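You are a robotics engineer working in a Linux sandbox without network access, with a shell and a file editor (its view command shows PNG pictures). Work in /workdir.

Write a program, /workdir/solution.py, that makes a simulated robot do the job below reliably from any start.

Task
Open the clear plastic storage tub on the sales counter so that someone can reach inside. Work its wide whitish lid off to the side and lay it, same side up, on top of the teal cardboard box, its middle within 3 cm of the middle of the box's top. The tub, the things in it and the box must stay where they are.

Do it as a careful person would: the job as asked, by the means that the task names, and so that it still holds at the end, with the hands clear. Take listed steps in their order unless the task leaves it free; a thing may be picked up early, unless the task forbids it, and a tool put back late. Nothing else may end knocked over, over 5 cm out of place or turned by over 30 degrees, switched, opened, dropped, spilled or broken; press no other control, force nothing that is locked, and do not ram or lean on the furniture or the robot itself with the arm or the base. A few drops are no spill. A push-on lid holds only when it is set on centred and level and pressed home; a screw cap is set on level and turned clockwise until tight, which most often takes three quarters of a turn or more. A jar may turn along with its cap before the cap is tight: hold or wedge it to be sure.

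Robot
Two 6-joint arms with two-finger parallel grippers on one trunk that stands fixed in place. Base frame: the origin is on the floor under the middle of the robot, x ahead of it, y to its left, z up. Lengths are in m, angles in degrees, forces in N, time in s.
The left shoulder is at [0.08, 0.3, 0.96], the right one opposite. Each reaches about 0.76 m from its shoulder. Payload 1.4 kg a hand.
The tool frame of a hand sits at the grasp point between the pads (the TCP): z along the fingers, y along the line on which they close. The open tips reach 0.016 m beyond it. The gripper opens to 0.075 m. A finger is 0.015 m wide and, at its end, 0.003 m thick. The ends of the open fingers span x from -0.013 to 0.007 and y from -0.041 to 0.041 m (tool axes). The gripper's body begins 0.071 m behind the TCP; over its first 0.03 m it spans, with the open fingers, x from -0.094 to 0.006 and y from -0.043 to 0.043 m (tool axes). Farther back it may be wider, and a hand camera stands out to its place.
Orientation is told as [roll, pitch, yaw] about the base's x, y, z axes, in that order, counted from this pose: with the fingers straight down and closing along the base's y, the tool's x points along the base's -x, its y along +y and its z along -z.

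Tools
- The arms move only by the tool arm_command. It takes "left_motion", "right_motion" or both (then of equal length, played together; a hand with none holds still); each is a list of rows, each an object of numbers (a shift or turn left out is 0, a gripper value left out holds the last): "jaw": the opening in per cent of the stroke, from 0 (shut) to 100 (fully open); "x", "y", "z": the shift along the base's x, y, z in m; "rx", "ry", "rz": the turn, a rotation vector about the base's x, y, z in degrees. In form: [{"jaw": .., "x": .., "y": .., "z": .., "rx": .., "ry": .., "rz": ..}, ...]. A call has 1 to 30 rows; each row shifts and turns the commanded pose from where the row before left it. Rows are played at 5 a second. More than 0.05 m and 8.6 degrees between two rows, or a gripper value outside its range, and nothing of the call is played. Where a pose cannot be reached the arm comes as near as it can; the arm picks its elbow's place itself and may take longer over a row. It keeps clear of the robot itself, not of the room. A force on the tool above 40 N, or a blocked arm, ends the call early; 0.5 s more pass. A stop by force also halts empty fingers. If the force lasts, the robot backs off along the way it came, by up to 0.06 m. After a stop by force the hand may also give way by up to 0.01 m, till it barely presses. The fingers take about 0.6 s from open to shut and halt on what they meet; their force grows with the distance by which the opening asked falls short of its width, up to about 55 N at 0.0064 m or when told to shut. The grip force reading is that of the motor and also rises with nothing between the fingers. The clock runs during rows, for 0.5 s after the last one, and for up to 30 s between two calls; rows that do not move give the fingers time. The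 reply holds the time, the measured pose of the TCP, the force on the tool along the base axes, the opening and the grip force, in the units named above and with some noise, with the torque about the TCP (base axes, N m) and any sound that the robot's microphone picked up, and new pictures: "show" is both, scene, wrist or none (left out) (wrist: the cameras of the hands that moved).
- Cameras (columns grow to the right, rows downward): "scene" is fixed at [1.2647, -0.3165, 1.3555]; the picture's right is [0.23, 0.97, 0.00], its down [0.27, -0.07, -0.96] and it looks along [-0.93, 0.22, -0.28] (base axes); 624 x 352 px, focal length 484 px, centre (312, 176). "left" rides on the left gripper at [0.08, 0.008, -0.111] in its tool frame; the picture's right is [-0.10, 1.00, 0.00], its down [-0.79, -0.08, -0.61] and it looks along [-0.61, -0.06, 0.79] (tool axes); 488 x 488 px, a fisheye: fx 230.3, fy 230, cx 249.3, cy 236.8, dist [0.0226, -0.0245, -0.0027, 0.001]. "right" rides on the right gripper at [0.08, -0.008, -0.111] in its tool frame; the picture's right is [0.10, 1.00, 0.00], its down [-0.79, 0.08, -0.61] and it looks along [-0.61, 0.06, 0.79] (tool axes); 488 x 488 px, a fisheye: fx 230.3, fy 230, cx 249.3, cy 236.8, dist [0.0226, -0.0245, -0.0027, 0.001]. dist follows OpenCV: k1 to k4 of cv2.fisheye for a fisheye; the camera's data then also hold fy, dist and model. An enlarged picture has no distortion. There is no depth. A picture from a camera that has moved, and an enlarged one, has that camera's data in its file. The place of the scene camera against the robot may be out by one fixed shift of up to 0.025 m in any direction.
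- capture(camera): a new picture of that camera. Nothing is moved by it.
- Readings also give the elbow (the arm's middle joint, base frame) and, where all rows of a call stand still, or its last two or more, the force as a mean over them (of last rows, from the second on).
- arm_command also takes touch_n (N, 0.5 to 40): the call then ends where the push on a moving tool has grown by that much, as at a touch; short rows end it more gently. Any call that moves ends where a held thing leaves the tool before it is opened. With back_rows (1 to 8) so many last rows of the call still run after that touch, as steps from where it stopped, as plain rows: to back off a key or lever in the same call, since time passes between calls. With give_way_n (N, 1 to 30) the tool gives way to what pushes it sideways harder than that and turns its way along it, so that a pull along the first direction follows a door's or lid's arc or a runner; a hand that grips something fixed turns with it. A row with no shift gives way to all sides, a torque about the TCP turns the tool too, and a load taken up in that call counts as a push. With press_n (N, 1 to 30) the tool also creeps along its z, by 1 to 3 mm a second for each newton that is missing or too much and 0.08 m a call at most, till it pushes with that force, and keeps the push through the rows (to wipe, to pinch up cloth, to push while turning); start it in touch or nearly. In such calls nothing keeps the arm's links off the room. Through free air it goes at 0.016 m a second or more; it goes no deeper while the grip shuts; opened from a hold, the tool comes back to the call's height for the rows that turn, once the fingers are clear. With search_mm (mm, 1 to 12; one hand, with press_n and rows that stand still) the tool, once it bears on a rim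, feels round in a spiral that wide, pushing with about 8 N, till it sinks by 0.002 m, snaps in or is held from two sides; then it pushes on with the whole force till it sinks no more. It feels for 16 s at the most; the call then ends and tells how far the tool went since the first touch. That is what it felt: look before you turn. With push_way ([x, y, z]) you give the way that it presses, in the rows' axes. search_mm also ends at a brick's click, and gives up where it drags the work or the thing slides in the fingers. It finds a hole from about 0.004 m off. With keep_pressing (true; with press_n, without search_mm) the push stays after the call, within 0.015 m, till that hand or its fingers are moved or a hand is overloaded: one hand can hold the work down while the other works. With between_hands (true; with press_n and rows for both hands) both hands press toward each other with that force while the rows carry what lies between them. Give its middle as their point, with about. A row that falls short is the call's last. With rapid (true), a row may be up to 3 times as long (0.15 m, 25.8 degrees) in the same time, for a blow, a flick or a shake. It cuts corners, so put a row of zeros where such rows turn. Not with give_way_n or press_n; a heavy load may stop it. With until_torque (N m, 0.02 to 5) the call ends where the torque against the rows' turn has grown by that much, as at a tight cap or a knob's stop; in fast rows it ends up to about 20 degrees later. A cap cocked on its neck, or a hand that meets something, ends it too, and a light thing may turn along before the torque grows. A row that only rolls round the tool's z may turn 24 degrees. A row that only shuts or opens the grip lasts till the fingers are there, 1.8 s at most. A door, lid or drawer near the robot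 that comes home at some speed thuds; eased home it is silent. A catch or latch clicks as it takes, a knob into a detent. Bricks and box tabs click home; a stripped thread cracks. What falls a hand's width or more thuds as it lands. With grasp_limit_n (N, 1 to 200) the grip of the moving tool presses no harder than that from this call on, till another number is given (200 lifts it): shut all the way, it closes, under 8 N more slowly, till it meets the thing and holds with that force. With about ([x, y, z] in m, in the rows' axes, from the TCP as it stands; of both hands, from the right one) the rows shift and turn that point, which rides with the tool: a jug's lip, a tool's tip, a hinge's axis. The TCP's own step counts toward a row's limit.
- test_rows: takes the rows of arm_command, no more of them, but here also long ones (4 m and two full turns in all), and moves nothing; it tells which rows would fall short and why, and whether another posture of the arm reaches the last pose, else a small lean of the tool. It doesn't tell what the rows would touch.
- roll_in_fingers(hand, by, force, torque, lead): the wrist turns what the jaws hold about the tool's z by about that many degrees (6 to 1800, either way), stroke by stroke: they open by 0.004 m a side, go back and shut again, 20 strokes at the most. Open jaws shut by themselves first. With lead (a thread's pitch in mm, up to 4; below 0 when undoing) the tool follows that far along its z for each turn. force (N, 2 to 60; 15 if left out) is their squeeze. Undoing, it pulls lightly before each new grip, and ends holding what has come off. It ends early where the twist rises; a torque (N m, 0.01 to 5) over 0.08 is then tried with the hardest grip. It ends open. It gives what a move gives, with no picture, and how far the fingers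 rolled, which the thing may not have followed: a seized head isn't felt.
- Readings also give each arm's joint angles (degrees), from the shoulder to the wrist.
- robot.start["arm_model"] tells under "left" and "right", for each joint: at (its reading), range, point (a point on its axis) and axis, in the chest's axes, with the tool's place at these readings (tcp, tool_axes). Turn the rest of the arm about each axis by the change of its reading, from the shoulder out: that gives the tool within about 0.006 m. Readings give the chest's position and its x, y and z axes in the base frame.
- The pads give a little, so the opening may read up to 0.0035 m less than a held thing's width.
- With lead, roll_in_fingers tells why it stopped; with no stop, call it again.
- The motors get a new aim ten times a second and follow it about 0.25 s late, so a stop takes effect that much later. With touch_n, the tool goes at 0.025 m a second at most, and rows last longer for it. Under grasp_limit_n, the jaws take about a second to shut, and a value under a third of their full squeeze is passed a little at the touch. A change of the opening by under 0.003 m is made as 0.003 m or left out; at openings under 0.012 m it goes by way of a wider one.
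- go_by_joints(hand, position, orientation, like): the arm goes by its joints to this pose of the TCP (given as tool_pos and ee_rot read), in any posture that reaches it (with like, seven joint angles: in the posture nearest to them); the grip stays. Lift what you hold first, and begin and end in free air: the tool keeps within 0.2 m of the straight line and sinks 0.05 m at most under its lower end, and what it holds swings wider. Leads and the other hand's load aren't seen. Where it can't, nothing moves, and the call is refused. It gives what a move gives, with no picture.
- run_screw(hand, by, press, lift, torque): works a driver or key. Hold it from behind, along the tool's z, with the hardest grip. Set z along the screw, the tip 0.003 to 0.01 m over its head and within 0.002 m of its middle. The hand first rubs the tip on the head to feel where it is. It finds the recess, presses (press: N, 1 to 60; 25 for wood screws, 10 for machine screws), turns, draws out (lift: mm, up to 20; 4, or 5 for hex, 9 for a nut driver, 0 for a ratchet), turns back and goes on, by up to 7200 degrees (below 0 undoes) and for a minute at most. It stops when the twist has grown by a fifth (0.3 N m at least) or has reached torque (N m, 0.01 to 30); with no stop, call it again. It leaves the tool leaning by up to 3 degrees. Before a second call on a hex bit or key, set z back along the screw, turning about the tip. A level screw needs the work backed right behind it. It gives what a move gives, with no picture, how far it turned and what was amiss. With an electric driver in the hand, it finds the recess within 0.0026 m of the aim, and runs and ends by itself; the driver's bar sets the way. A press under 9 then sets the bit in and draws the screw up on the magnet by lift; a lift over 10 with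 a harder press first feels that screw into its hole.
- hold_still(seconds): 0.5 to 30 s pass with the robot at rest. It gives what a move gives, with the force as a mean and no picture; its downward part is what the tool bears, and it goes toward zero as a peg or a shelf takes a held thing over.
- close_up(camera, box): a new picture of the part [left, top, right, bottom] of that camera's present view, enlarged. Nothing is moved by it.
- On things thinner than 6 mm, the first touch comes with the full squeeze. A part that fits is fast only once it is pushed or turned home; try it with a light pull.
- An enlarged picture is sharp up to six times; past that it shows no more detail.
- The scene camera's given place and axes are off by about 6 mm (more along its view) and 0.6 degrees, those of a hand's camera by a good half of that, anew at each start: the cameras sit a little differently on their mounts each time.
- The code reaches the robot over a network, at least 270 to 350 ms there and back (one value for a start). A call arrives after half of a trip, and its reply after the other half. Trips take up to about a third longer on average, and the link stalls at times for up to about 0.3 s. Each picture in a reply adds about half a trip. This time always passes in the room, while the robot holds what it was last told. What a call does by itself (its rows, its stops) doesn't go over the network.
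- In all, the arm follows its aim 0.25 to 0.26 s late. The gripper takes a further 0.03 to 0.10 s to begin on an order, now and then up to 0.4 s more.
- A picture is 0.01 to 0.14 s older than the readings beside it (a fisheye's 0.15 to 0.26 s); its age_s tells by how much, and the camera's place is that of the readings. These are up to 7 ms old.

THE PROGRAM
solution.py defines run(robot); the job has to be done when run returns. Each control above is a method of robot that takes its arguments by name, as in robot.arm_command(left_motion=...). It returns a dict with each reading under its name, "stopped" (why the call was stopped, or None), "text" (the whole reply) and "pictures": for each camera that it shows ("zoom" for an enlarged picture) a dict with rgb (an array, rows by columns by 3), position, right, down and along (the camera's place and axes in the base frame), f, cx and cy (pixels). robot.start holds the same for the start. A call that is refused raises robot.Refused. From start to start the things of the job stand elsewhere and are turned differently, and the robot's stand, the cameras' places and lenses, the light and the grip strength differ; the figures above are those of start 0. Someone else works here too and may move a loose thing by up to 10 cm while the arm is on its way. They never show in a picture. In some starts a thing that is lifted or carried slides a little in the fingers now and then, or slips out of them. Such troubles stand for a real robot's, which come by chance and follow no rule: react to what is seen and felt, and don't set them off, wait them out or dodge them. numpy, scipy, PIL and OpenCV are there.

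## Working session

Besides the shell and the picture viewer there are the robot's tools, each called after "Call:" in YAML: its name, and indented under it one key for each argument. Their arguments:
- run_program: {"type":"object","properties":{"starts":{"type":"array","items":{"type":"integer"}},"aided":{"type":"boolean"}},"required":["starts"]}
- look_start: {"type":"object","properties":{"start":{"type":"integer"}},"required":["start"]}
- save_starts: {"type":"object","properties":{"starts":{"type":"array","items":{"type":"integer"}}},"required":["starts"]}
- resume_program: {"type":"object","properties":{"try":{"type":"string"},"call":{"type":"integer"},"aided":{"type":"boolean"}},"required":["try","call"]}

Start 0 reads:
time_s: 0.0
left_tool_pos: [0.3059, 0.3023, 1.033]
left_ee_rot: [0.3, -0.2, 0.0]
left_contact_force: [-0.5, 1.3, -0.1]
left_wrist_torque: [-0.01, 0.06, 0.03]
left_finger_gap: 0.0751
left_grasp_force: 0.1
left_joint angles: [-0.3, 4.8, 0.0, 87.4, 87.6, 90.3, -0.3]
left_elbow: [0.1021, 0.3001, 1.223]
right_tool_pos: [0.2369, -0.4629, 1.0345]
right_ee_rot: [-0.5, 0.0, -0.3]
right_contact_force: [-0.1, 0.4, -0.8]
right_wrist_torque: [0.01, 0.01, 0.03]
right_finger_gap: 0.0751
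right_grasp_force: 0.2
right_joint angles: [-36.2, 1.4, 0.0, 90.8, 87.6, 90.4, -35.9]
right_elbow: [0.0811, -0.3151, 1.2238]
chest position: [0.0, -0.0001, 0.9601]
chest axes: [[1.0, 0.0, 0.0], [0.0, 1.0, 0.0], [0.0, 0.0, 1.0]]
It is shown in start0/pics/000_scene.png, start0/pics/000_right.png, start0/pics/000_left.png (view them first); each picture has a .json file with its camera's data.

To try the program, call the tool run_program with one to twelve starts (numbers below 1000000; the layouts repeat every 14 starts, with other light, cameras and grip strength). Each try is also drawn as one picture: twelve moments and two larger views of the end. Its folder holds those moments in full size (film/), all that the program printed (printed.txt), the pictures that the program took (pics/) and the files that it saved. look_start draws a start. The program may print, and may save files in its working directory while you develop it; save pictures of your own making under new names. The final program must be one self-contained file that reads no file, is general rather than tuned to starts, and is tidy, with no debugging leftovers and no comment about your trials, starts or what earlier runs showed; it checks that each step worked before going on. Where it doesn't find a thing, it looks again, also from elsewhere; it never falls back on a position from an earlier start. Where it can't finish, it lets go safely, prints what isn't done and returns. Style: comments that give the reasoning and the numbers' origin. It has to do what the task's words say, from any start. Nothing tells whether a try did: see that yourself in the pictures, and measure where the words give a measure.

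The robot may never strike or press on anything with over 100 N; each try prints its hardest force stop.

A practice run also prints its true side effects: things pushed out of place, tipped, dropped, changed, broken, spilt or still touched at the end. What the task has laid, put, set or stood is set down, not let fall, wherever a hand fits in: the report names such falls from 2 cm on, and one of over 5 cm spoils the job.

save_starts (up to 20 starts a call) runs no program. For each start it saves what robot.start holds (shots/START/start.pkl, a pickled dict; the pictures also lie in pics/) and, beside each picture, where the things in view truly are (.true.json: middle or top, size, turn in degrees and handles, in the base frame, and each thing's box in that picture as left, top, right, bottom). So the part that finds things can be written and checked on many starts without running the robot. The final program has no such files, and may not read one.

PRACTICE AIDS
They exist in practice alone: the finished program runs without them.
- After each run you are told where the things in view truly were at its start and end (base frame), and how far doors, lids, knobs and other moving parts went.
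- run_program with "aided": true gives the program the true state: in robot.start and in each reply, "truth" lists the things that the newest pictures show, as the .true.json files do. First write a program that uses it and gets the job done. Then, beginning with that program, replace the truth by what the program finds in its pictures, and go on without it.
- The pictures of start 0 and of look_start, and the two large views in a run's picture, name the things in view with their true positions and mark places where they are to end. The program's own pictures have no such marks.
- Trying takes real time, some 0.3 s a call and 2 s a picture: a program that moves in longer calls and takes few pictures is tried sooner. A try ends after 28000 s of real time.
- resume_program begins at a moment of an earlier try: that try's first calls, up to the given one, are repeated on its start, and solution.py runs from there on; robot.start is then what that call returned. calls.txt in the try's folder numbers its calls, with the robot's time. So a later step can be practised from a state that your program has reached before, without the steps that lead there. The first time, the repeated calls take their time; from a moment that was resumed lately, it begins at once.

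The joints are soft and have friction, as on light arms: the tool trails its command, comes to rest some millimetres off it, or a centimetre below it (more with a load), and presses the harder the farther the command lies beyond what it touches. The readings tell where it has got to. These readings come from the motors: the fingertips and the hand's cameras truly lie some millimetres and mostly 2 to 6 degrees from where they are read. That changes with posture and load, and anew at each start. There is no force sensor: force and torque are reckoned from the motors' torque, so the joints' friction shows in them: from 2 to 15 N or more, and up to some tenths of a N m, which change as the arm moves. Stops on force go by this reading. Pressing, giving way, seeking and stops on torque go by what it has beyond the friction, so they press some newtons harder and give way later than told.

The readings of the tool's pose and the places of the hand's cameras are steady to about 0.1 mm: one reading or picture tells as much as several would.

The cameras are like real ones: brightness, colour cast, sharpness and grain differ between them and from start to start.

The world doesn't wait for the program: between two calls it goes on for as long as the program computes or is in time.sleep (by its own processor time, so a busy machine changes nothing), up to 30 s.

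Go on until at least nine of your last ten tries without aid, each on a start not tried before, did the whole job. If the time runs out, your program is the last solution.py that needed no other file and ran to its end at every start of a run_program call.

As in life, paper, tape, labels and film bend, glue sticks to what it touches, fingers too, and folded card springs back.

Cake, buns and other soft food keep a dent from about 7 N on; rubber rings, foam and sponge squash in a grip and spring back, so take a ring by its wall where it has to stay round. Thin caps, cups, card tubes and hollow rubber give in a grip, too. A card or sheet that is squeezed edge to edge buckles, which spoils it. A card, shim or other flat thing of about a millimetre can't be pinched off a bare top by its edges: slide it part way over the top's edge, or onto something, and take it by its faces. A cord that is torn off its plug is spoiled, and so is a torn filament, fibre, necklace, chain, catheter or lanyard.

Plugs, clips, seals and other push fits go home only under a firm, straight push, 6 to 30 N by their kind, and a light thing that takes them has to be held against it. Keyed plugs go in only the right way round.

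```bash
cd /workdir; ls -laR . | head -50; cat start0/pics/*.json; nproc; free -g; python3 -c "import numpy, scipy, cv2, PIL; print(numpy.__version__, scipy.__version__, cv2.__version__, PIL.__version__)"
```

```text
.:
total 16
drwxr-xr-x  4 agent agent 4096 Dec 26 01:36 .
drwxr-xr-x 22 root  root  4096 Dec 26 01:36 ..
drwxr-xr-x  2 agent agent 4096 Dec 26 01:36 pics
drwxr-xr-x  3 agent agent 4096 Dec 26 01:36 start0

./pics:
total 8
drwxr-xr-x 2 agent agent 4096 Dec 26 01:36 .
drwxr-xr-x 4 agent agent 4096 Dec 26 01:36 ..

./start0:
total 12
drwxr-xr-x 3 agent agent 4096 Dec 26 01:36 .
drwxr-xr-x 4 agent agent 4096 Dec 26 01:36 ..
drwxr-xr-x 2 agent agent 4096 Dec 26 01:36 pics

./start0/pics:
total 960
drwxr-xr-x 2 agent agent   4096 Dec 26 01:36 .
drwxr-xr-x 3 agent agent   4096 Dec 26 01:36 ..
-rw-r--r-- 1 agent agent    274 Jan  1  1970 000_left.json
-rw-r--r-- 1 agent agent 324629 Jan  1  1970 000_left.png
-rw-r--r-- 1 agent agent    275 Jan  1  1970 000_right.json
-rw-r--r-- 1 agent agent 302279 Jan  1  1970 000_right.png
-rw-r--r-- 1 agent agent    198 Jan  1  1970 000_scene.json
-rw-r--r-- 1 agent agent 328089 Jan  1  1970 000_scene.png
{"position": [0.2255, 0.3078, 1.1436], "right": [0.0962, 0.9953, 0.0059], "down": [0.7853, -0.0796, 0.614], "along": [0.6117, -0.0544, -0.7893], "f": 230.3, "cx": 249.3, "cy": 236.8, "fy": 230.0, "dist": [0.0226, -0.0245, -0.0027, 0.001], "model": "fisheye", "age_s": 0.228}{"position": [0.1552, -0.4697, 1.1465], "right": [-0.0939, 0.9956, -0.0082], "down": [0.7875, 0.0793, 0.6112], "along": [0.6092, 0.0508, -0.7914], "f": 230.3, "cx": 249.3, "cy": 236.8, "fy": 230.0, "dist": [0.0226, -0.0245, -0.0027, 0.001], "model": "fisheye", "age_s": 0.23}{"position": [1.2647, -0.3165, 1.3555], "right": [0.2315, 0.9728, 0.0], "down": [0.2744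, -0.0653, -0.9594], "along": [-0.9333, 0.2221, -0.2821], "f": 483.6, "cx": 312.0, "cy": 176.0, "age_s": 0.034}2
               total        used        free      shared  buff/cache   available
Mem:               3           0           3           0           0           3
Swap:              0           0           0
2.3.5 1.16.1 4.12.0 12.3.0
```

View /workdir/start0/pics/000_scene.png

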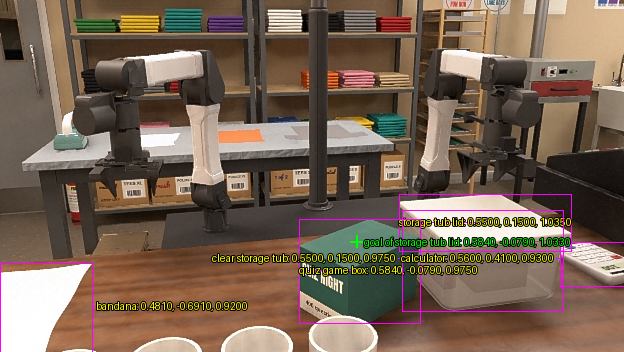

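View /workdir/start0/pics/000_right.png

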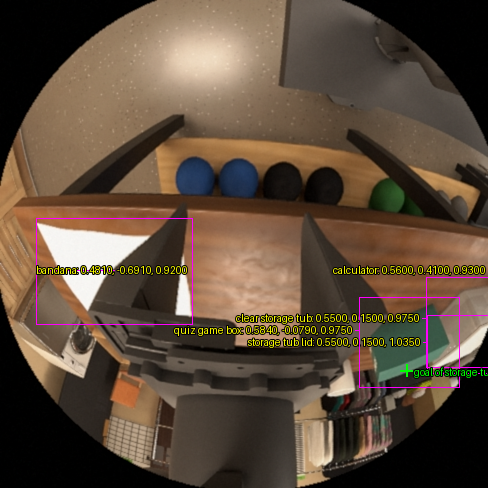

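View /workdir/start0/pics/000_left.png

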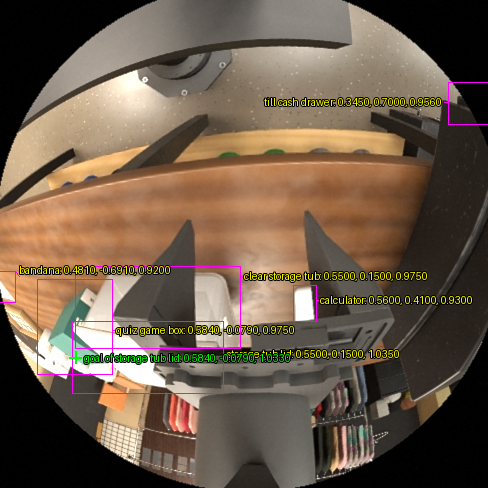

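Call:
save_starts:
  starts: [0,1,2,3,4,5,6,7,8,9,10,11,12,13,14,15,16,17,18,19]

```text
shots/0: start.pkl, pics/000_scene.true.json, pics/000_right.true.json, pics/000_left.true.json
shots/1: start.pkl, pics/000_scene.true.json, pics/000_right.true.json, pics/000_left.true.json
shots/2: start.pkl, pics/000_scene.true.json, pics/000_right.true.json, pics/000_left.true.json
shots/3: start.pkl, pics/000_scene.true.json, pics/000_right.true.json, pics/000_left.true.json
shots/4: start.pkl, pics/000_scene.true.json, pics/000_right.true.json, pics/000_left.true.json
shots/5: start.pkl, pics/000_scene.true.json, pics/000_right.true.json, pics/000_left.true.json
shots/6: start.pkl, pics/000_scene.true.json, pics/000_right.true.json, pics/000_left.true.json
shots/7: start.pkl, pics/000_scene.true.json, pics/000_right.true.json, pics/000_left.true.json
shots/8: start.pkl, pics/000_scene.true.json, pics/000_right.true.json, pics/000_left.true.json
shots/9: start.pkl, pics/000_scene.true.json, pics/000_right.true.json, pics/000_left.true.json
shots/10: start.pkl, pics/000_scene.true.json, pics/000_right.true.json, pics/000_left.true.json
shots/11: start.pkl, pics/000_scene.true.json, pics/000_right.true.json, pics/000_left.true.json
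shots/12: start.pkl, pics/000_scene.true.json, pics/000_right.true.json, pics/000_left.true.json
shots/13: start.pkl, pics/000_scene.true.json, pics/000_right.true.json, pics/000_left.true.json
shots/14: start.pkl, pics/000_scene.true.json, pics/000_right.true.json, pics/000_left.true.json
shots/15: start.pkl, pics/000_scene.true.json, pics/000_right.true.json, pics/000_left.true.json
shots/16: start.pkl, pics/000_scene.true.json, pics/000_right.true.json, pics/000_left.true.json
shots/17: start.pkl, pics/000_scene.true.json, pics/000_right.true.json, pics/000_left.true.json
shots/18: start.pkl, pics/000_scene.true.json, pics/000_right.true.json, pics/000_left.true.json
shots/19: start.pkl, pics/000_scene.true.json, pics/000_right.true.json, pics/000_left.true.json
```

Call:
look_start:
  start: 1

```text
time_s: 0.0
left_tool_pos: [0.306, 0.2979, 1.0329]
left_ee_rot: [-0.3, -0.1, -0.6]
left_contact_force: [-0.6, -0.2, 0.4]
left_wrist_torque: [0.0, 0.0, 0.0]
left_finger_gap: 0.0749
left_grasp_force: 0.0
left_joint angles: [0.4, 4.8, 0.0, 87.4, 87.6, 89.7, -0.2]
left_elbow: [0.1021, 0.3001, 1.2229]
right_tool_pos: [0.2368, -0.4629, 1.0343]
right_ee_rot: [-0.5, -0.1, -0.2]
right_contact_force: [0.4, 0.3, 0.9]
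right_wrist_torque: [-0.01, -0.01, 0.01]
right_finger_gap: 0.0749
right_grasp_force: 0.1
right_joint angles: [-36.2, 1.4, 0.0, 90.8, 87.5, 90.4, -36.0]
right_elbow: [0.0811, -0.315, 1.2241]
chest position: [-0.0001, -0.0001, 0.9601]
chest axes: [[1.0, 0.0, 0.0], [0.0, 1.0, 0.0], [0.0, 0.0, 1.0]]
pictures: runs/002_start1/pics/000_scene.png, runs/002_start1/pics/000_right.png, runs/002_start1/pics/000_left.png
```

```bash
cd /workdir; ls shots/0 shots/0/pics; cat shots/0/pics/000_scene.true.json; echo; cat shots/0/pics/000_left.true.json; echo; python3 -c "
import pickle
d=pickle.load(open('shots/0/start.pkl','rb'))
for k,v in d.items():
    if k=='pictures':
        for c,p in v.items(): print(c,{a:(b if a!='rgb' else b.shape) for a,b in p.items()})
    else: print(k,repr(v))
"
```

```text
shots/0:
pics
start.pkl

shots/0/pics:
000_left.json
000_left.png
000_left.true.json
000_right.json
000_right.png
000_right.true.json
000_scene.json
000_scene.png
000_scene.true.json
{"time_s": 0.0, "things": [{"name": "storage tub lid", "centre": [0.55, 0.15, 1.035], "size": [0.216, 0.206, 0.011], "yaw": -90.0, "tilt": 0, "foot_top_z": [1.03, 1.041], "box": [399, 194, 571, 251]}, {"name": "quiz game box", "centre": [0.584, -0.079, 0.975], "size": [0.11, 0.17, 0.11], "yaw": 30.0, "tilt": 0, "foot_top_z": [0.92, 1.03], "box": [299, 219, 420, 323]}, {"name": "clear storage tub", "centre": [0.55, 0.15, 0.975], "size": [0.21, 0.2, 0.11], "yaw": -90.0, "tilt": 0, "foot_top_z": [0.92, 1.03], "box": [402, 210, 563, 311]}, {"name": "calculator", "centre": [0.56, 0.41, 0.93], "size": [0.1, 0.145, 0.02], "yaw": -85.0, "tilt": 0, "foot_top_z": [0.92, 0.94], "box": [560, 242, 624, 286]}, {"name": "bandana", "centre": [0.481, -0.691, 0.92], "corners": [[0.617, -0.833, 0.921], [0.62, -0.551, 0.921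], [0.336, -0.544, 0.921], [0.333, -0.825, 0.921]], "top_z": 0.921, "own_corners": [[0.336, -0.544, 0.921], [0.333, -0.825, 0.921], [0.617, -0.833, 0.921], [0.62, -0.551, 0.921]], "lies_open": 1.0, "box": [0, 263, 92, 352]}, {"name": "till cash drawer", "centre": [0.345, 0.7, 0.956], "handles": [[0.176, 0.7, 0.976]], "moves": "slides", "axis": [-1.0, 0.0, 0.0], "now": 0.0, "shut_open": [0.0, 0.3]}]}
{"time_s": 0.0, "things": [{"name": "storage tub lid", "centre": [0.55, 0.15, 1.035], "size": [0.216, 0.206, 0.011], "yaw": -90.0, "tilt": 0, "foot_top_z": [1.03, 1.041], "box": [72, 321, 223, 393]}, {"name": "quiz game box", "centre": [0.584, -0.079, 0.975], "size": [0.11, 0.17, 0.11], "yaw": 30.0, "tilt": 0, "foot_top_z": [0.92, 1.03], "box": [37, 279, 112, 374]}, {"name": "clear storage tub", "centre": [0.55, 0.15, 0.975], "size": [0.21, 0.2, 0.11], "yaw": -90.0, "tilt": 0, "foot_top_z": [0.92, 1.03], "box": [75, 266, 240, 348]}, {"name": "calculator", "centre": [0.56, 0.41, 0.93], "size": [0.1, 0.145, 0.02], "yaw": -85.0, "tilt": 0, "foot_top_z": [0.92, 0.94], "box": [293, 285, 316, 321]}, {"name": "bandana", "centre": [0.481, -0.691, 0.92], "corners": [[0.617, -0.833, 0.921], [0.62, -0.551, 0.921], [0.336, -0.544, 0.921], [0.333, -0.825, 0.921]], "top_z": 0.921, "own_corners": [[0.336, -0.544, 0.921], [0.333, -0.825, 0.921], [0.617, -0.833, 0.921], [0.62, -0.551, 0.921]], "lies_open": 1.0, "box": [-7, 271, 15, 302]}, {"name": "till cash drawer", "centre": [0.345, 0.7, 0.956], "handles": [[0.176, 0.7, 0.976]], "moves": "slides", "axis": [-1.0, 0.0, 0.0], "now": 0.0, "shut_open": [0.0, 0.3], "box": [448, 82, 489, 124]}]}
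stopped None
text 'time_s: 0.0\nleft_tool_pos: [0.3059, 0.3023, 1.033]\nleft_ee_rot: [0.3, -0.2, 0.0]\nleft_contact_force: [-0.5, 1.3, -0.1]\nleft_wrist_torque: [-0.01, 0.06, 0.03]\nleft_finger_gap: 0.0751\nleft_grasp_force: 0.1\nleft_joint angles: [-0.3, 4.8, 0.0, 87.4, 87.6, 90.3, -0.3]\nleft_elbow: [0.1021, 0.3001, 1.223]\nright_tool_pos: [0.2369, -0.4629, 1.0345]\nright_ee_rot: [-0.5, 0.0, -0.3]\nright_contact_force: [-0.1, 0.4, -0.8]\nright_wrist_torque: [0.01, 0.01, 0.03]\nright_finger_gap: 0.0751\nright_grasp_force: 0.2\nright_joint angles: [-36.2, 1.4, 0.0, 90.8, 87.6, 90.4, -35.9]\nright_elbow: [0.0811, -0.3151, 1.2238]\nchest position: [0.0, -0.0001, 0.9601]\nchest axes: [[1.0, 0.0, 0.0], [0.0, 1.0, 0.0], [0.0, 0.0, 1.0]]'
time_s 0.0
left_tool_pos [0.3059, 0.3023, 1.033]
left_ee_rot [0.3, -0.2, 0.0]
left_contact_force [-0.5, 1.3, -0.1]
left_wrist_torque [-0.01, 0.06, 0.03]
left_finger_gap 0.0751
left_grasp_force 0.1
left_joint angles [-0.3, 4.8, 0.0, 87.4, 87.6, 90.3, -0.3]
left_elbow [0.1021, 0.3001, 1.223]
right_tool_pos [0.2369, -0.4629, 1.0345]
right_ee_rot [-0.5, 0.0, -0.3]
right_contact_force [-0.1, 0.4, -0.8]
right_wrist_torque [0.01, 0.01, 0.03]
right_finger_gap 0.0751
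right_grasp_force 0.2
right_joint angles [-36.2, 1.4, 0.0, 90.8, 87.6, 90.4, -35.9]
right_elbow [0.0811, -0.3151, 1.2238]
chest position [0.0, -0.0001, 0.9601]
chest axes [[1.0, 0.0, 0.0], [0.0, 1.0, 0.0], [0.0, 0.0, 1.0]]
scene {'position': array([ 1.2647, -0.3165,  1.3555]), 'right': array([0.2315, 0.9728, 0.    ]), 'down': array([ 0.2744, -0.0653, -0.9594]), 'along': array([-0.9333,  0.2221, -0.2821]), 'f': 483.6, 'cx': 312.0, 'cy': 176.0, 'age_s': 0.034, 'rgb': (352, 624, 3)}
right {'position': array([ 0.1552, -0.4697,  1.1465]), 'right': array([-0.0939,  0.9956, -0.0082]), 'down': array([0.7875, 0.0793, 0.6112]), 'along': array([ 0.6092,  0.0508, -0.7914]), 'f': 230.3, 'cx': 249.3, 'cy': 236.8, 'fy': 230.0, 'dist': array([ 0.0226, -0.0245, -0.0027,  0.001 ]), 'model': 'fisheye', 'age_s': 0.23, 'rgb': (488, 488, 3)}
left {'position': array([0.2255, 0.3078, 1.1436]), 'right': array([0.0962, 0.9953, 0.0059]), 'down': array([ 0.7853, -0.0796,  0.614 ]), 'along': array([ 0.6117, -0.0544, -0.7893]), 'f': 230.3, 'cx': 249.3, 'cy': 236.8, 'fy': 230.0, 'dist': array([ 0.0226, -0.0245, -0.0027,  0.001 ]), 'model': 'fisheye', 'age_s': 0.228, 'rgb': (488, 488, 3)}
arm_model {'left': {'at': [-0.26, 4.8, 0.0, 87.42, 87.6, 90.3, -0.26], 'range': [[-148.0, 173.0], [-88.0, 118.0], [0.0, 0.0], [2.0, 175.0], [-88.0, 88.0], [2.0, 178.0], [-118.0, 118.0]], 'point': [[0.06, 0.3, -0.0409], [0.08, 0.3001, 0.0], [0.08, 0.3001, 0.0], [0.1021, 0.3002, 0.2631], [0.3492, 0.3013, 0.3136], [0.3889, 0.3015, 0.2397], [0.3495, 0.3015, 0.2043]], 'axis': [[0.0, 0.0, -1.0], [-0.0045, 1.0, 0.0], [0.0, 0.0, 0.0], [-0.0045, 1.0, 0.0], [-0.0045, 1.0, 0.0], [1.0, 0.0045, 0.0031], [-0.0031, -0.0053, 1.0]], 'slides': [False, False, False, False, False, False, False], 'tcp': [0.306, 0.3022, 0.0731], 'tool_axes':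 [[-1.0, 0.0, -0.0031], [0.0, 1.0, 0.0053], [0.0031, 0.0053, -1.0]]}, 'right': {'at': [-36.18, 1.35, 0.0, 90.77, 87.59, 90.4, -35.89], 'range': [[-148.0, 173.0], [-88.0, 118.0], [0.0, 0.0], [2.0, 175.0], [-88.0, 88.0], [2.0, 178.0], [-118.0, 118.0]], 'point': [[0.06, -0.3, -0.0409], [0.0762, -0.3118, 0.0], [0.0762, -0.3118, 0.0], [0.0812, -0.3155, 0.2639], [0.2806, -0.4613, 0.3148], [0.3128, -0.4849, 0.241], [0.2809, -0.4618, 0.2055]], 'axis': [[0.0, 0.0, 1.0], [0.5903, 0.8072, 0.0], [0.0, 0.0, 0.0], [0.5903, 0.8072, 0.0], [0.5903, 0.8072, 0.0], [-0.8072, 0.5903, -0.005], [-0.0002, -0.0086, -1.0]], 'slides': [False, False, False, False, False, False, False], 'tcp': [0.2369, -0.4628, 0.0745], 'tool_axes': [[-1.0, 0.0049, 0.0001], [0.0049, 1.0, -0.0086], [-0.0002, -0.0086, -1.0]]}}
```

View /workdir/runs/002_start1/pics/000_scene.png

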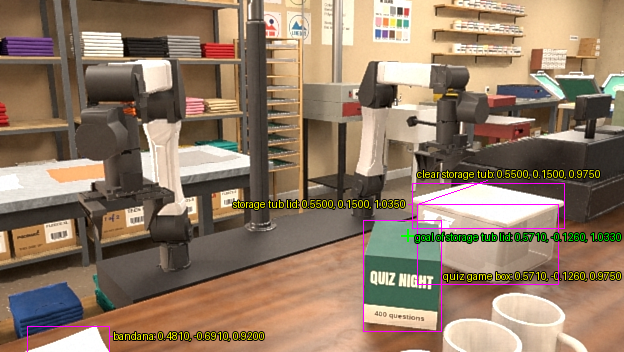

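```bash
cd /workdir; cat > tab.py <<'E'
import json,pickle,sys
for s in range(20):
    t={}
    for c in ['left','right','scene']:
        for x in json.load(open(f'shots/{s}/pics/000_{c}.true.json'))['things']: t[x['name']]=x
    d=pickle.load(open(f'shots/{s}/start.pkl','rb'))
    p=d['pictures']['scene']
    print(s,'cam',p['position'],p['along'],p['f'],p['rgb'].shape,'L',d['left_tool_pos'],'R',d['right_tool_pos'],d['chest position'])
    for n,x in t.items():
        print('    ',n,x['centre'],x.get('size'),x.get('yaw'),x.get('box'))
E
python3 tab.py
python3 -c "
from PIL import Image
import pickle
for k in range(3):
    im=Image.new('RGB',(624*2,352*4))
    for i in range(8):
        s=k*8+i
        if s>19: break
        im.paste(Image.fromarray(pickle.load(open(f'shots/{s}/start.pkl','rb'))['pictures']['scene']['rgb']),((i%2)*624,(i//2)*352))
    im.save(f'pics/m{k}.png')
"
```

```text
0 cam [ 1.2647 -0.3165  1.3555] [-0.9333  0.2221 -0.2821] 483.6 (352, 624, 3) L [0.3059, 0.3023, 1.033] R [0.2369, -0.4629, 1.0345] [0.0, -0.0001, 0.9601]
     storage tub lid [0.55, 0.15, 1.035] [0.216, 0.206, 0.011] -90.0 [399, 194, 571, 251]
     quiz game box [0.584, -0.079, 0.975] [0.11, 0.17, 0.11] 30.0 [299, 219, 420, 323]
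     clear storage tub [0.55, 0.15, 0.975] [0.21, 0.2, 0.11] -90.0 [402, 210, 563, 311]
     calculator [0.56, 0.41, 0.93] [0.1, 0.145, 0.02] -85.0 [560, 242, 624, 286]
     bandana [0.481, -0.691, 0.92] None None [0, 263, 92, 352]
     till cash drawer [0.345, 0.7, 0.956] None None None
1 cam [ 1.0408 -0.6941  1.307 ] [-0.7552  0.6151 -0.2266] 483.6 (352, 624, 3) L [0.306, 0.2979, 1.0329] R [0.2368, -0.4629, 1.0343] [-0.0001, -0.0001, 0.9601]
     storage tub lid [0.55, 0.15, 1.035] [0.216, 0.206, 0.011] -90.0 [412, 183, 564, 228]
     quiz game box [0.571, -0.126, 0.975] [0.11, 0.17, 0.11] -142.0 [363, 220, 441, 331]
     calculator [0.355, 0.41, 0.93] [0.1, 0.145, 0.02] -85.0 None
     clear storage tub [0.55, 0.15, 0.975] [0.21, 0.2, 0.11] -90.0 [417, 204, 558, 284]
     bandana [0.481, -0.691, 0.92] None None [27, 326, 109, 352]
     till cash drawer [0.345, 0.7, 0.956] None None None
2 cam [ 1.2573 -0.2964  1.4736] [-0.8668  0.2063 -0.4539] 483.6 (352, 624, 3) L [0.3027, 0.2996, 1.0329] R [0.2379, -0.4614, 1.0341] [0.0, -0.0002, 0.9601]
     storage tub lid [0.6, 0.15, 1.035] [0.216, 0.206, 0.011] -90.0 [392, 173, 563, 250]
     quiz game box [0.626, -0.285, 0.975] [0.11, 0.17, 0.11] 99.0 [178, 220, 277, 352]
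     calculator [0.527, 0.41, 0.93] [0.1, 0.145, 0.02] -85.0 [531, 198, 604, 244]
     till void key [0.416, 0.581, 1.096] None None [600, 117, 614, 120]
     clear storage tub [0.6, 0.15, 0.975] [0.21, 0.2, 0.11] -90.0 [393, 196, 554, 302]
     bandana [0.531, -0.691, 0.92] None None [0, 249, 85, 352]
     till cash drawer [0.395, 0.7, 0.956] None None None
3 cam [1.1267 0.3269 1.4791] [-0.8175 -0.3646 -0.4458] 483.6 (352, 624, 3) L [0.3057, 0.3022, 1.0331] R [0.2372, -0.4635, 1.0347] [0.0, 0.0001, 0.96]
     storage tub lid [0.55, 0.15, 1.035] [0.216, 0.206, 0.011] -90.0 [273, 210, 449, 323]
     quiz game box [0.556, -0.137, 0.975] [0.11, 0.17, 0.11] 93.0 [152, 196, 261, 309]
     calculator [0.49, 0.41, 0.93] [0.1, 0.145, 0.02] -85.0 [501, 298, 576, 352]
     till void key [0.366, 0.581, 1.096] None None None
     clear storage tub [0.55, 0.15, 0.975] [0.21, 0.2, 0.11] -90.0 [280, 261, 443, 352]
     bandana [0.481, -0.691, 0.92] None None [0, 163, 128, 240]
     till cash drawer [0.345, 0.7, 0.956] None None None
4 cam [1.1997 0.2786 1.4629] [-0.8205 -0.3837 -0.4237] 483.6 (352, 624, 3) L [0.3072, 0.2998, 1.0327] R [0.2368, -0.463, 1.0346] [-0.0, -0.0001, 0.96]
     storage tub lid [0.6, 0.15, 1.035] [0.216, 0.206, 0.011] -90.0 [304, 208, 481, 321]
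     quiz game box [0.597, -0.272, 0.975] [0.11, 0.17, 0.11] -139.0 [124, 183, 229, 276]
     calculator [0.5, 0.38, 0.93] [0.1, 0.145, 0.02] -85.0 [516, 279, 595, 352]
     clear storage tub [0.6, 0.15, 0.975] [0.21, 0.2, 0.11] -90.0 [310, 271, 473, 352]
     bandana [0.531, -0.691, 0.92] None None [0, 162, 148, 238]
     till cash drawer [0.395, 0.7, 0.956] None None None
5 cam [ 0.9938 -0.7225  1.4264] [-0.6662  0.6626 -0.3423] 483.6 (352, 624, 3) L [0.3036, 0.3012, 1.0307] R [0.2366, -0.4631, 1.0341] [-0.0, 0.0001, 0.96]
     storage tub lid [0.6, 0.2, 1.035] [0.216, 0.206, 0.011] -90.0 [425, 170, 565, 229]
     quiz game box [0.603, -0.039, 0.975] [0.11, 0.17, 0.11] -165.0 [383, 212, 477, 322]
     calculator [0.539, 0.46, 0.93] [0.1, 0.145, 0.02] -85.0 None
     clear storage tub [0.6, 0.2, 0.975] [0.21, 0.2, 0.11] -90.0 [428, 199, 560, 277]
     bandana [0.531, -0.641, 0.92] None None None
6 cam [ 1.2959 -0.3869  1.2575] [-0.9344  0.3155 -0.1657] 483.6 (352, 624, 3) L [0.3062, 0.3025, 1.0334] R [0.2366, -0.463, 1.0347] [0.0002, -0.0, 0.96]
     storage tub lid [0.55, 0.25, 1.035] [0.216, 0.206, 0.011] -90.0 [425, 191, 588, 227]
     quiz game box [0.609, -0.239, 0.975] [0.11, 0.17, 0.11] 34.0 [192, 223, 323, 336]
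     calculator [0.45, 0.439, 0.93] [0.1, 0.145, 0.02] -85.0 None
     clear storage tub [0.55, 0.25, 0.975] [0.21, 0.2, 0.11] -90.0 [427, 203, 581, 286]
     bandana [0.481, -0.591, 0.92] None None [0, 264, 127, 345]
7 cam [1.1949 0.3518 1.3744] [-0.8758 -0.3683 -0.312 ] 483.6 (352, 624, 3) L [0.3064, 0.3017, 1.0329] R [0.2373, -0.4619, 1.0339] [-0.0001, -0.0002, 0.96]
     storage tub lid [0.6, 0.15, 1.035] [0.216, 0.206, 0.011] -90.0 [245, 222, 429, 317]
     quiz game box [0.517, -0.097, 0.975] [0.11, 0.17, 0.11] 114.0 [190, 201, 265, 295]
     calculator [0.457, 0.41, 0.93] [0.1, 0.145, 0.02] -85.0 [489, 285, 565, 349]
     till cash key [0.347, 0.581, 1.074] None None None
     till void key [0.416, 0.581, 1.096] None None None
     clear storage tub [0.6, 0.15, 0.975] [0.21, 0.2, 0.11] -90.0 [253, 259, 424, 352]
     bandana [0.531, -0.691, 0.92] None None [0, 194, 106, 257]
     till cash drawer [0.395, 0.7, 0.956] None None None
8 cam [ 1.2219 -0.4676  1.268 ] [-0.9138  0.3635 -0.1813] 483.6 (352, 624, 3) L [0.3065, 0.3002, 1.0334] R [0.2354, -0.4613, 1.0343] [0.0, 0.0, 0.9601]
     storage tub lid [0.55, 0.15, 1.035] [0.216, 0.206, 0.011] -90.0 [413, 191, 586, 234]
     quiz game box [0.567, -0.215, 0.975] [0.11, 0.17, 0.11] -56.0 [247, 224, 378, 326]
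     calculator [0.385, 0.41, 0.93] [0.1, 0.145, 0.02] -85.0 None
     clear storage tub [0.55, 0.15, 0.975] [0.21, 0.2, 0.11] -90.0 [417, 207, 578, 297]
     bandana [0.481, -0.691, 0.92] None None [0, 285, 92, 352]
     till cash drawer [0.345, 0.7, 0.956] None None None
9 cam [1.2003 0.1733 1.4637] [-0.8817 -0.2075 -0.4237] 483.6 (352, 624, 3) L [0.3057, 0.2976, 1.0336] R [0.2372, -0.4628, 1.0346] [-0.0001, -0.0001, 0.9598]
     storage tub lid [0.55, 0.15, 1.035] [0.216, 0.206, 0.011] -90.0 [319, 213, 481, 312]
     quiz game box [0.537, -0.113, 0.975] [0.11, 0.17, 0.11] 43.0 [184, 207, 304, 320]
     calculator [0.45, 0.366, 0.93] [0.1, 0.145, 0.02] -85.0 [491, 263, 574, 326]
     clear storage tub [0.55, 0.15, 0.975] [0.21, 0.2, 0.11] -90.0 [323, 289, 475, 352]
     bandana [0.481, -0.691, 0.92] None None [0, 192, 103, 279]
     till cash drawer [0.345, 0.7, 0.956] None None None
10 cam [ 1.1871 -0.4763  1.3888] [-0.8641  0.3731 -0.3379] 483.6 (352, 624, 3) L [0.306, 0.3023, 1.0339] R [0.2362, -0.4626, 1.0338] [0.0001, 0.0001, 0.9601]
     storage tub lid [0.55, 0.15, 1.035] [0.216, 0.206, 0.011] -90.0 [405, 174, 573, 235]
     quiz game box [0.569, -0.18, 0.975] [0.11, 0.17, 0.11] 51.0 [277, 217, 371, 335]
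     calculator [0.377, 0.41, 0.93] [0.1, 0.145, 0.02] -85.0 None
     clear storage tub [0.55, 0.15, 0.975] [0.21, 0.2, 0.11] -90.0 [407, 197, 565, 291]
     bandana [0.481, -0.691, 0.92] None None [0, 280, 88, 352]
     till cash drawer [0.345, 0.7, 0.956] None None None
11 cam [1.0726 0.4377 1.3395] [-0.8397 -0.4695 -0.273 ] 483.6 (352, 624, 3) L [0.3064, 0.2977, 1.0332] R [0.2368, -0.4623, 1.0344] [-0.0001, 0.0, 0.96]
     storage tub lid [0.55, 0.15, 1.035] [0.216, 0.206, 0.011] -90.0 [210, 225, 418, 327]
     quiz game box [0.445, -0.103, 0.975] [0.11, 0.17, 0.11] -93.0 [167, 197, 276, 297]
     calculator [0.39, 0.41, 0.93] [0.1, 0.145, 0.02] -85.0 [487, 298, 569, 352]
     clear storage tub [0.55, 0.15, 0.975] [0.21, 0.2, 0.11] -90.0 [219, 265, 412, 352]
     bandana [0.481, -0.691, 0.92] None None [0, 194, 113, 251]
     till cash drawer [0.345, 0.7, 0.956] None None None
12 cam [1.1476 0.3399 1.4526] [-0.8272 -0.3722 -0.4209] 483.6 (352, 624, 3) L [0.3069, 0.3, 1.0329] R [0.237, -0.4629, 1.0343] [-0.0001, -0.0, 0.96]
     storage tub lid [0.55, 0.2, 1.035] [0.216, 0.206, 0.011] -90.0 [300, 216, 480, 330]
     quiz game box [0.587, -0.07, 0.975] [0.11, 0.17, 0.11] 161.0 [168, 213, 288, 336]
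     calculator [0.372, 0.46, 0.93] [0.1, 0.145, 0.02] -85.0 [536, 266, 617, 334]
     clear storage tub [0.55, 0.2, 0.975] [0.21, 0.2, 0.11] -90.0 [307, 282, 472, 352]
     bandana [0.481, -0.641, 0.92] None None [0, 175, 140, 251]
13 cam [ 1.2898 -0.0401  1.4377] [-9.214e-01  9.000e-04 -3.887e-01] 483.6 (352, 624, 3) L [0.3055, 0.3021, 1.0332] R [0.238, -0.4618, 1.0343] [0.0, -0.0, 0.96]
     storage tub lid [0.55, 0.2, 1.035] [0.216, 0.206, 0.011] -90.0 [382, 194, 539, 254]
     quiz game box [0.608, -0.109, 0.975] [0.11, 0.17, 0.11] 83.0 [223, 215, 311, 332]
     calculator [0.386, 0.46, 0.93] [0.1, 0.145, 0.02] -85.0 [510, 212, 589, 251]
     clear storage tub [0.55, 0.2, 0.975] [0.21, 0.2, 0.11] -90.0 [381, 206, 531, 310]
     bandana [0.481, -0.641, 0.92] None None [0, 221, 109, 300]
14 cam [ 1.0795 -0.6638  1.3045] [-0.7895  0.5747 -0.2154] 483.6 (352, 624, 3) L [0.306, 0.2994, 1.0326] R [0.2382, -0.461, 1.0338] [0.0001, 0.0001, 0.96]
     storage tub lid [0.55, 0.15, 1.035] [0.216, 0.206, 0.011] -90.0 [410, 192, 569, 241]
     quiz game box [0.584, -0.079, 0.975] [0.11, 0.17, 0.11] 30.0 [372, 226, 464, 339]
     clear storage tub [0.55, 0.15, 0.975] [0.21, 0.2, 0.11] -90.0 [415, 214, 563, 299]
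     calculator [0.56, 0.41, 0.93] [0.1, 0.145, 0.02] -85.0 [560, 232, 599, 257]
     bandana [0.481, -0.691, 0.92] None None [27, 333, 84, 352]
     till cash drawer [0.345, 0.7, 0.956] None None None
15 cam [ 1.0484 -0.6943  1.2792] [-0.7643  0.616  -0.1907] 483.6 (352, 624, 3) L [0.306, 0.3002, 1.0329] R [0.2369, -0.463, 1.0346] [0.0, -0.0001, 0.96]
     storage tub lid [0.55, 0.15, 1.035] [0.216, 0.206, 0.011] -90.0 [411, 189, 565, 232]
     quiz game box [0.571, -0.126, 0.975] [0.11, 0.17, 0.11] -142.0 [358, 225, 438, 336]
     calculator [0.355, 0.41, 0.93] [0.1, 0.145, 0.02] -85.0 None
     clear storage tub [0.55, 0.15, 0.975] [0.21, 0.2, 0.11] -90.0 [415, 210, 560, 291]
     bandana [0.481, -0.691, 0.92] None None [28, 331, 93, 352]
     till cash drawer [0.345, 0.7, 0.956] None None None
16 cam [ 1.2912 -0.239   1.4249] [-0.9066  0.1583 -0.3912] 483.6 (352, 624, 3) L [0.3025, 0.3005, 1.0331] R [0.2367, -0.4636, 1.0347] [-0.0, -0.0001, 0.9599]
     storage tub lid [0.6, 0.15, 1.035] [0.216, 0.206, 0.011] -90.0 [390, 180, 562, 246]
     quiz game box [0.626, -0.285, 0.975] [0.11, 0.17, 0.11] 99.0 [172, 211, 262, 339]
     calculator [0.527, 0.41, 0.93] [0.1, 0.145, 0.02] -85.0 [541, 212, 612, 255]
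     till void key [0.416, 0.581, 1.096] None None [611, 131, 624, 134]
     clear storage tub [0.6, 0.15, 0.975] [0.21, 0.2, 0.11] -90.0 [390, 196, 553, 303]
     bandana [0.531, -0.691, 0.92] None None [0, 236, 87, 337]
     till cash drawer [0.395, 0.7, 0.956] None None None
17 cam [ 1.2966 -0.1359  1.2719] [-0.984   0.066  -0.1655] 483.6 (352, 624, 3) L [0.3056, 0.3015, 1.0333] R [0.2371, -0.4631, 1.0349] [-0.0001, -0.0001, 0.9599]
     storage tub lid [0.55, 0.15, 1.035] [0.216, 0.206, 0.011] -90.0 [380, 219, 560, 265]
     quiz game box [0.556, -0.137, 0.975] [0.11, 0.17, 0.11] 93.0 [242, 231, 321, 340]
     calculator [0.49, 0.41, 0.93] [0.1, 0.145, 0.02] -85.0 [550, 267, 624, 307]
     till void key [0.366, 0.581, 1.096] None None None
     clear storage tub [0.55, 0.15, 0.975] [0.21, 0.2, 0.11] -90.0 [382, 231, 552, 337]
     bandana [0.481, -0.691, 0.92] None None [0, 271, 75, 327]
     till cash drawer [0.345, 0.7, 0.956] None None None
18 cam [ 1.3029 -0.2701  1.3265] [-0.9468  0.1931 -0.2574] 483.6 (352, 624, 3) L [0.307, 0.2998, 1.0328] R [0.2369, -0.4629, 1.0347] [0.0002, -0.0, 0.96]
     storage tub lid [0.6, 0.15, 1.035] [0.216, 0.206, 0.011] -90.0 [391, 194, 564, 247]
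     quiz game box [0.597, -0.272, 0.975] [0.11, 0.17, 0.11] -139.0 [157, 216, 285, 329]
     calculator [0.5, 0.38, 0.93] [0.1, 0.145, 0.02] -85.0 [553, 236, 588, 261]
     clear storage tub [0.6, 0.15, 0.975] [0.21, 0.2, 0.11] -90.0 [393, 209, 556, 309]
     bandana [0.531, -0.691, 0.92] None None [0, 259, 81, 348]
     till cash drawer [0.395, 0.7, 0.956] None None None
19 cam [ 0.8487 -0.8566  1.2909] [-0.5305  0.8273 -0.1848] 483.6 (352, 624, 3) L [0.3035, 0.2997, 1.0311] R [0.237, -0.4624, 1.0344] [0.0, 0.0, 0.9601]
     storage tub lid [0.6, 0.2, 1.035] [0.216, 0.206, 0.011] -90.0 [424, 186, 546, 222]
     quiz game box [0.603, -0.039, 0.975] [0.11, 0.17, 0.11] -165.0 [416, 218, 490, 316]
     calculator [0.539, 0.46, 0.93] [0.1, 0.145, 0.02] -85.0 None
     clear storage tub [0.6, 0.2, 0.975] [0.21, 0.2, 0.11] -90.0 [427, 204, 543, 275]
     bandana [0.531, -0.641, 0.92] None None None
```

View /workdir/pics/m0.png

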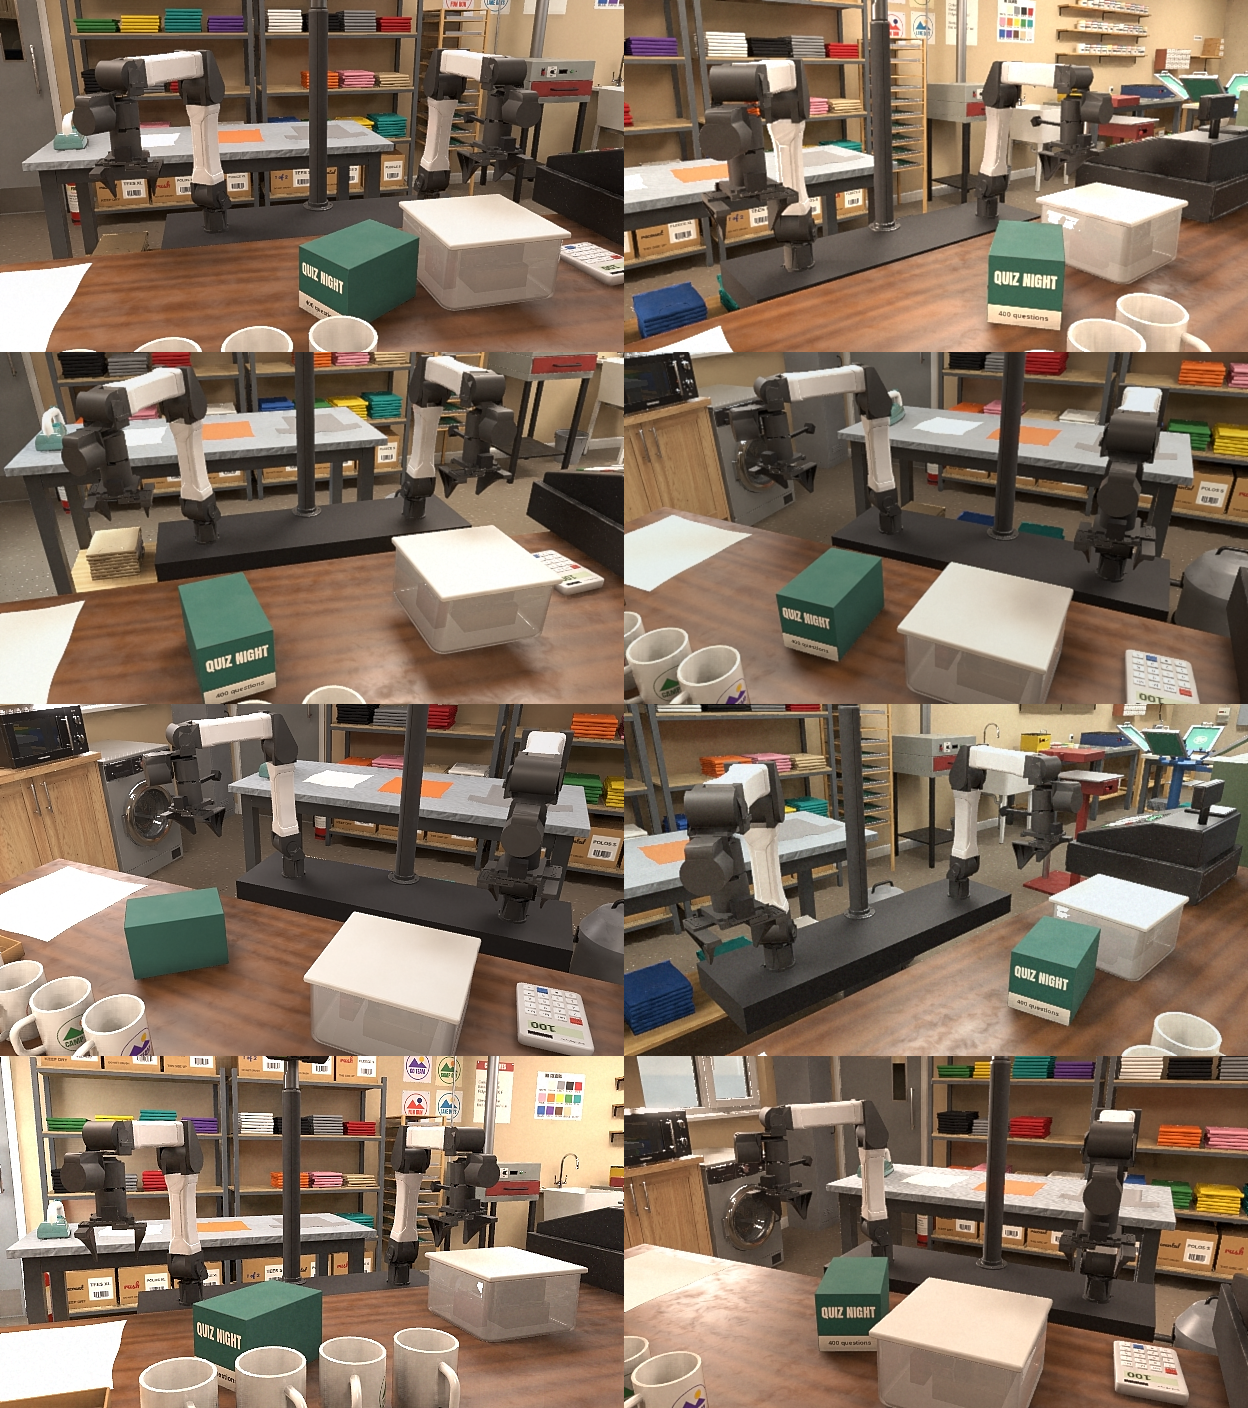

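View /workdir/pics/m1.png

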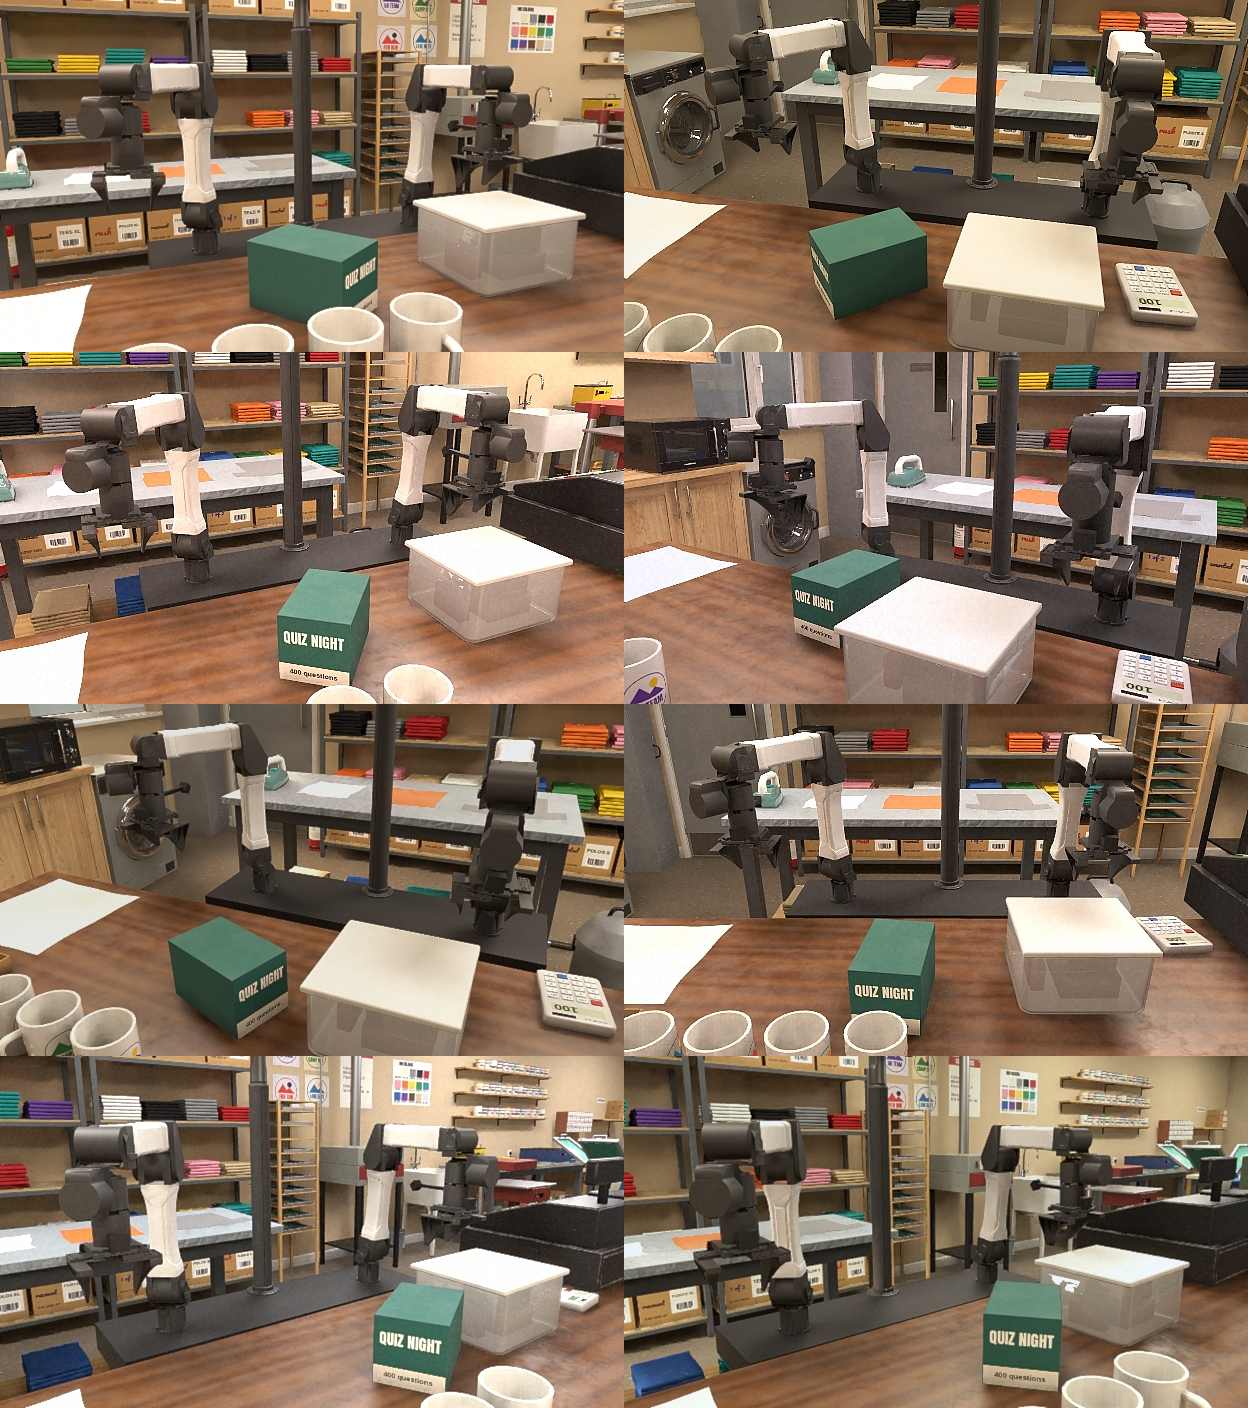

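```bash
cd /workdir; cat > solution.py <<'E'
def run(robot):
    print(robot.start.keys())
    print(robot.start.get('truth'))
    r=robot.close_up(camera='scene', box=[390,180,590,320])
    print(r['text']); print({k:v for k,v in r['pictures']['zoom'].items() if k!='rgb'}, r['pictures']['zoom']['rgb'].shape)
    r=robot.close_up(camera='scene', box=[420,215,524,274])
    r=robot.close_up(camera='scene', box=[410,110,560,215])
    r=robot.close_up(camera='scene', box=[60,100,200,215])
    r=robot.close_up(camera='left', box=[70,240,250,400])
    print(r['text']); print({k:v for k,v in r['pictures']['zoom'].items() if k!='rgb'}, r['pictures']['zoom']['rgb'].shape)
    r=robot.test_rows(left_motion=[dict(x=0.2,z=0.05)])
    print(r)
    r=robot.test_rows(left_motion=[dict(z=0.1,ry=-90)])
    print(r)
    r=robot.hold_still(seconds=0.5)
    print(r)
E
```

```text
(no output)
```

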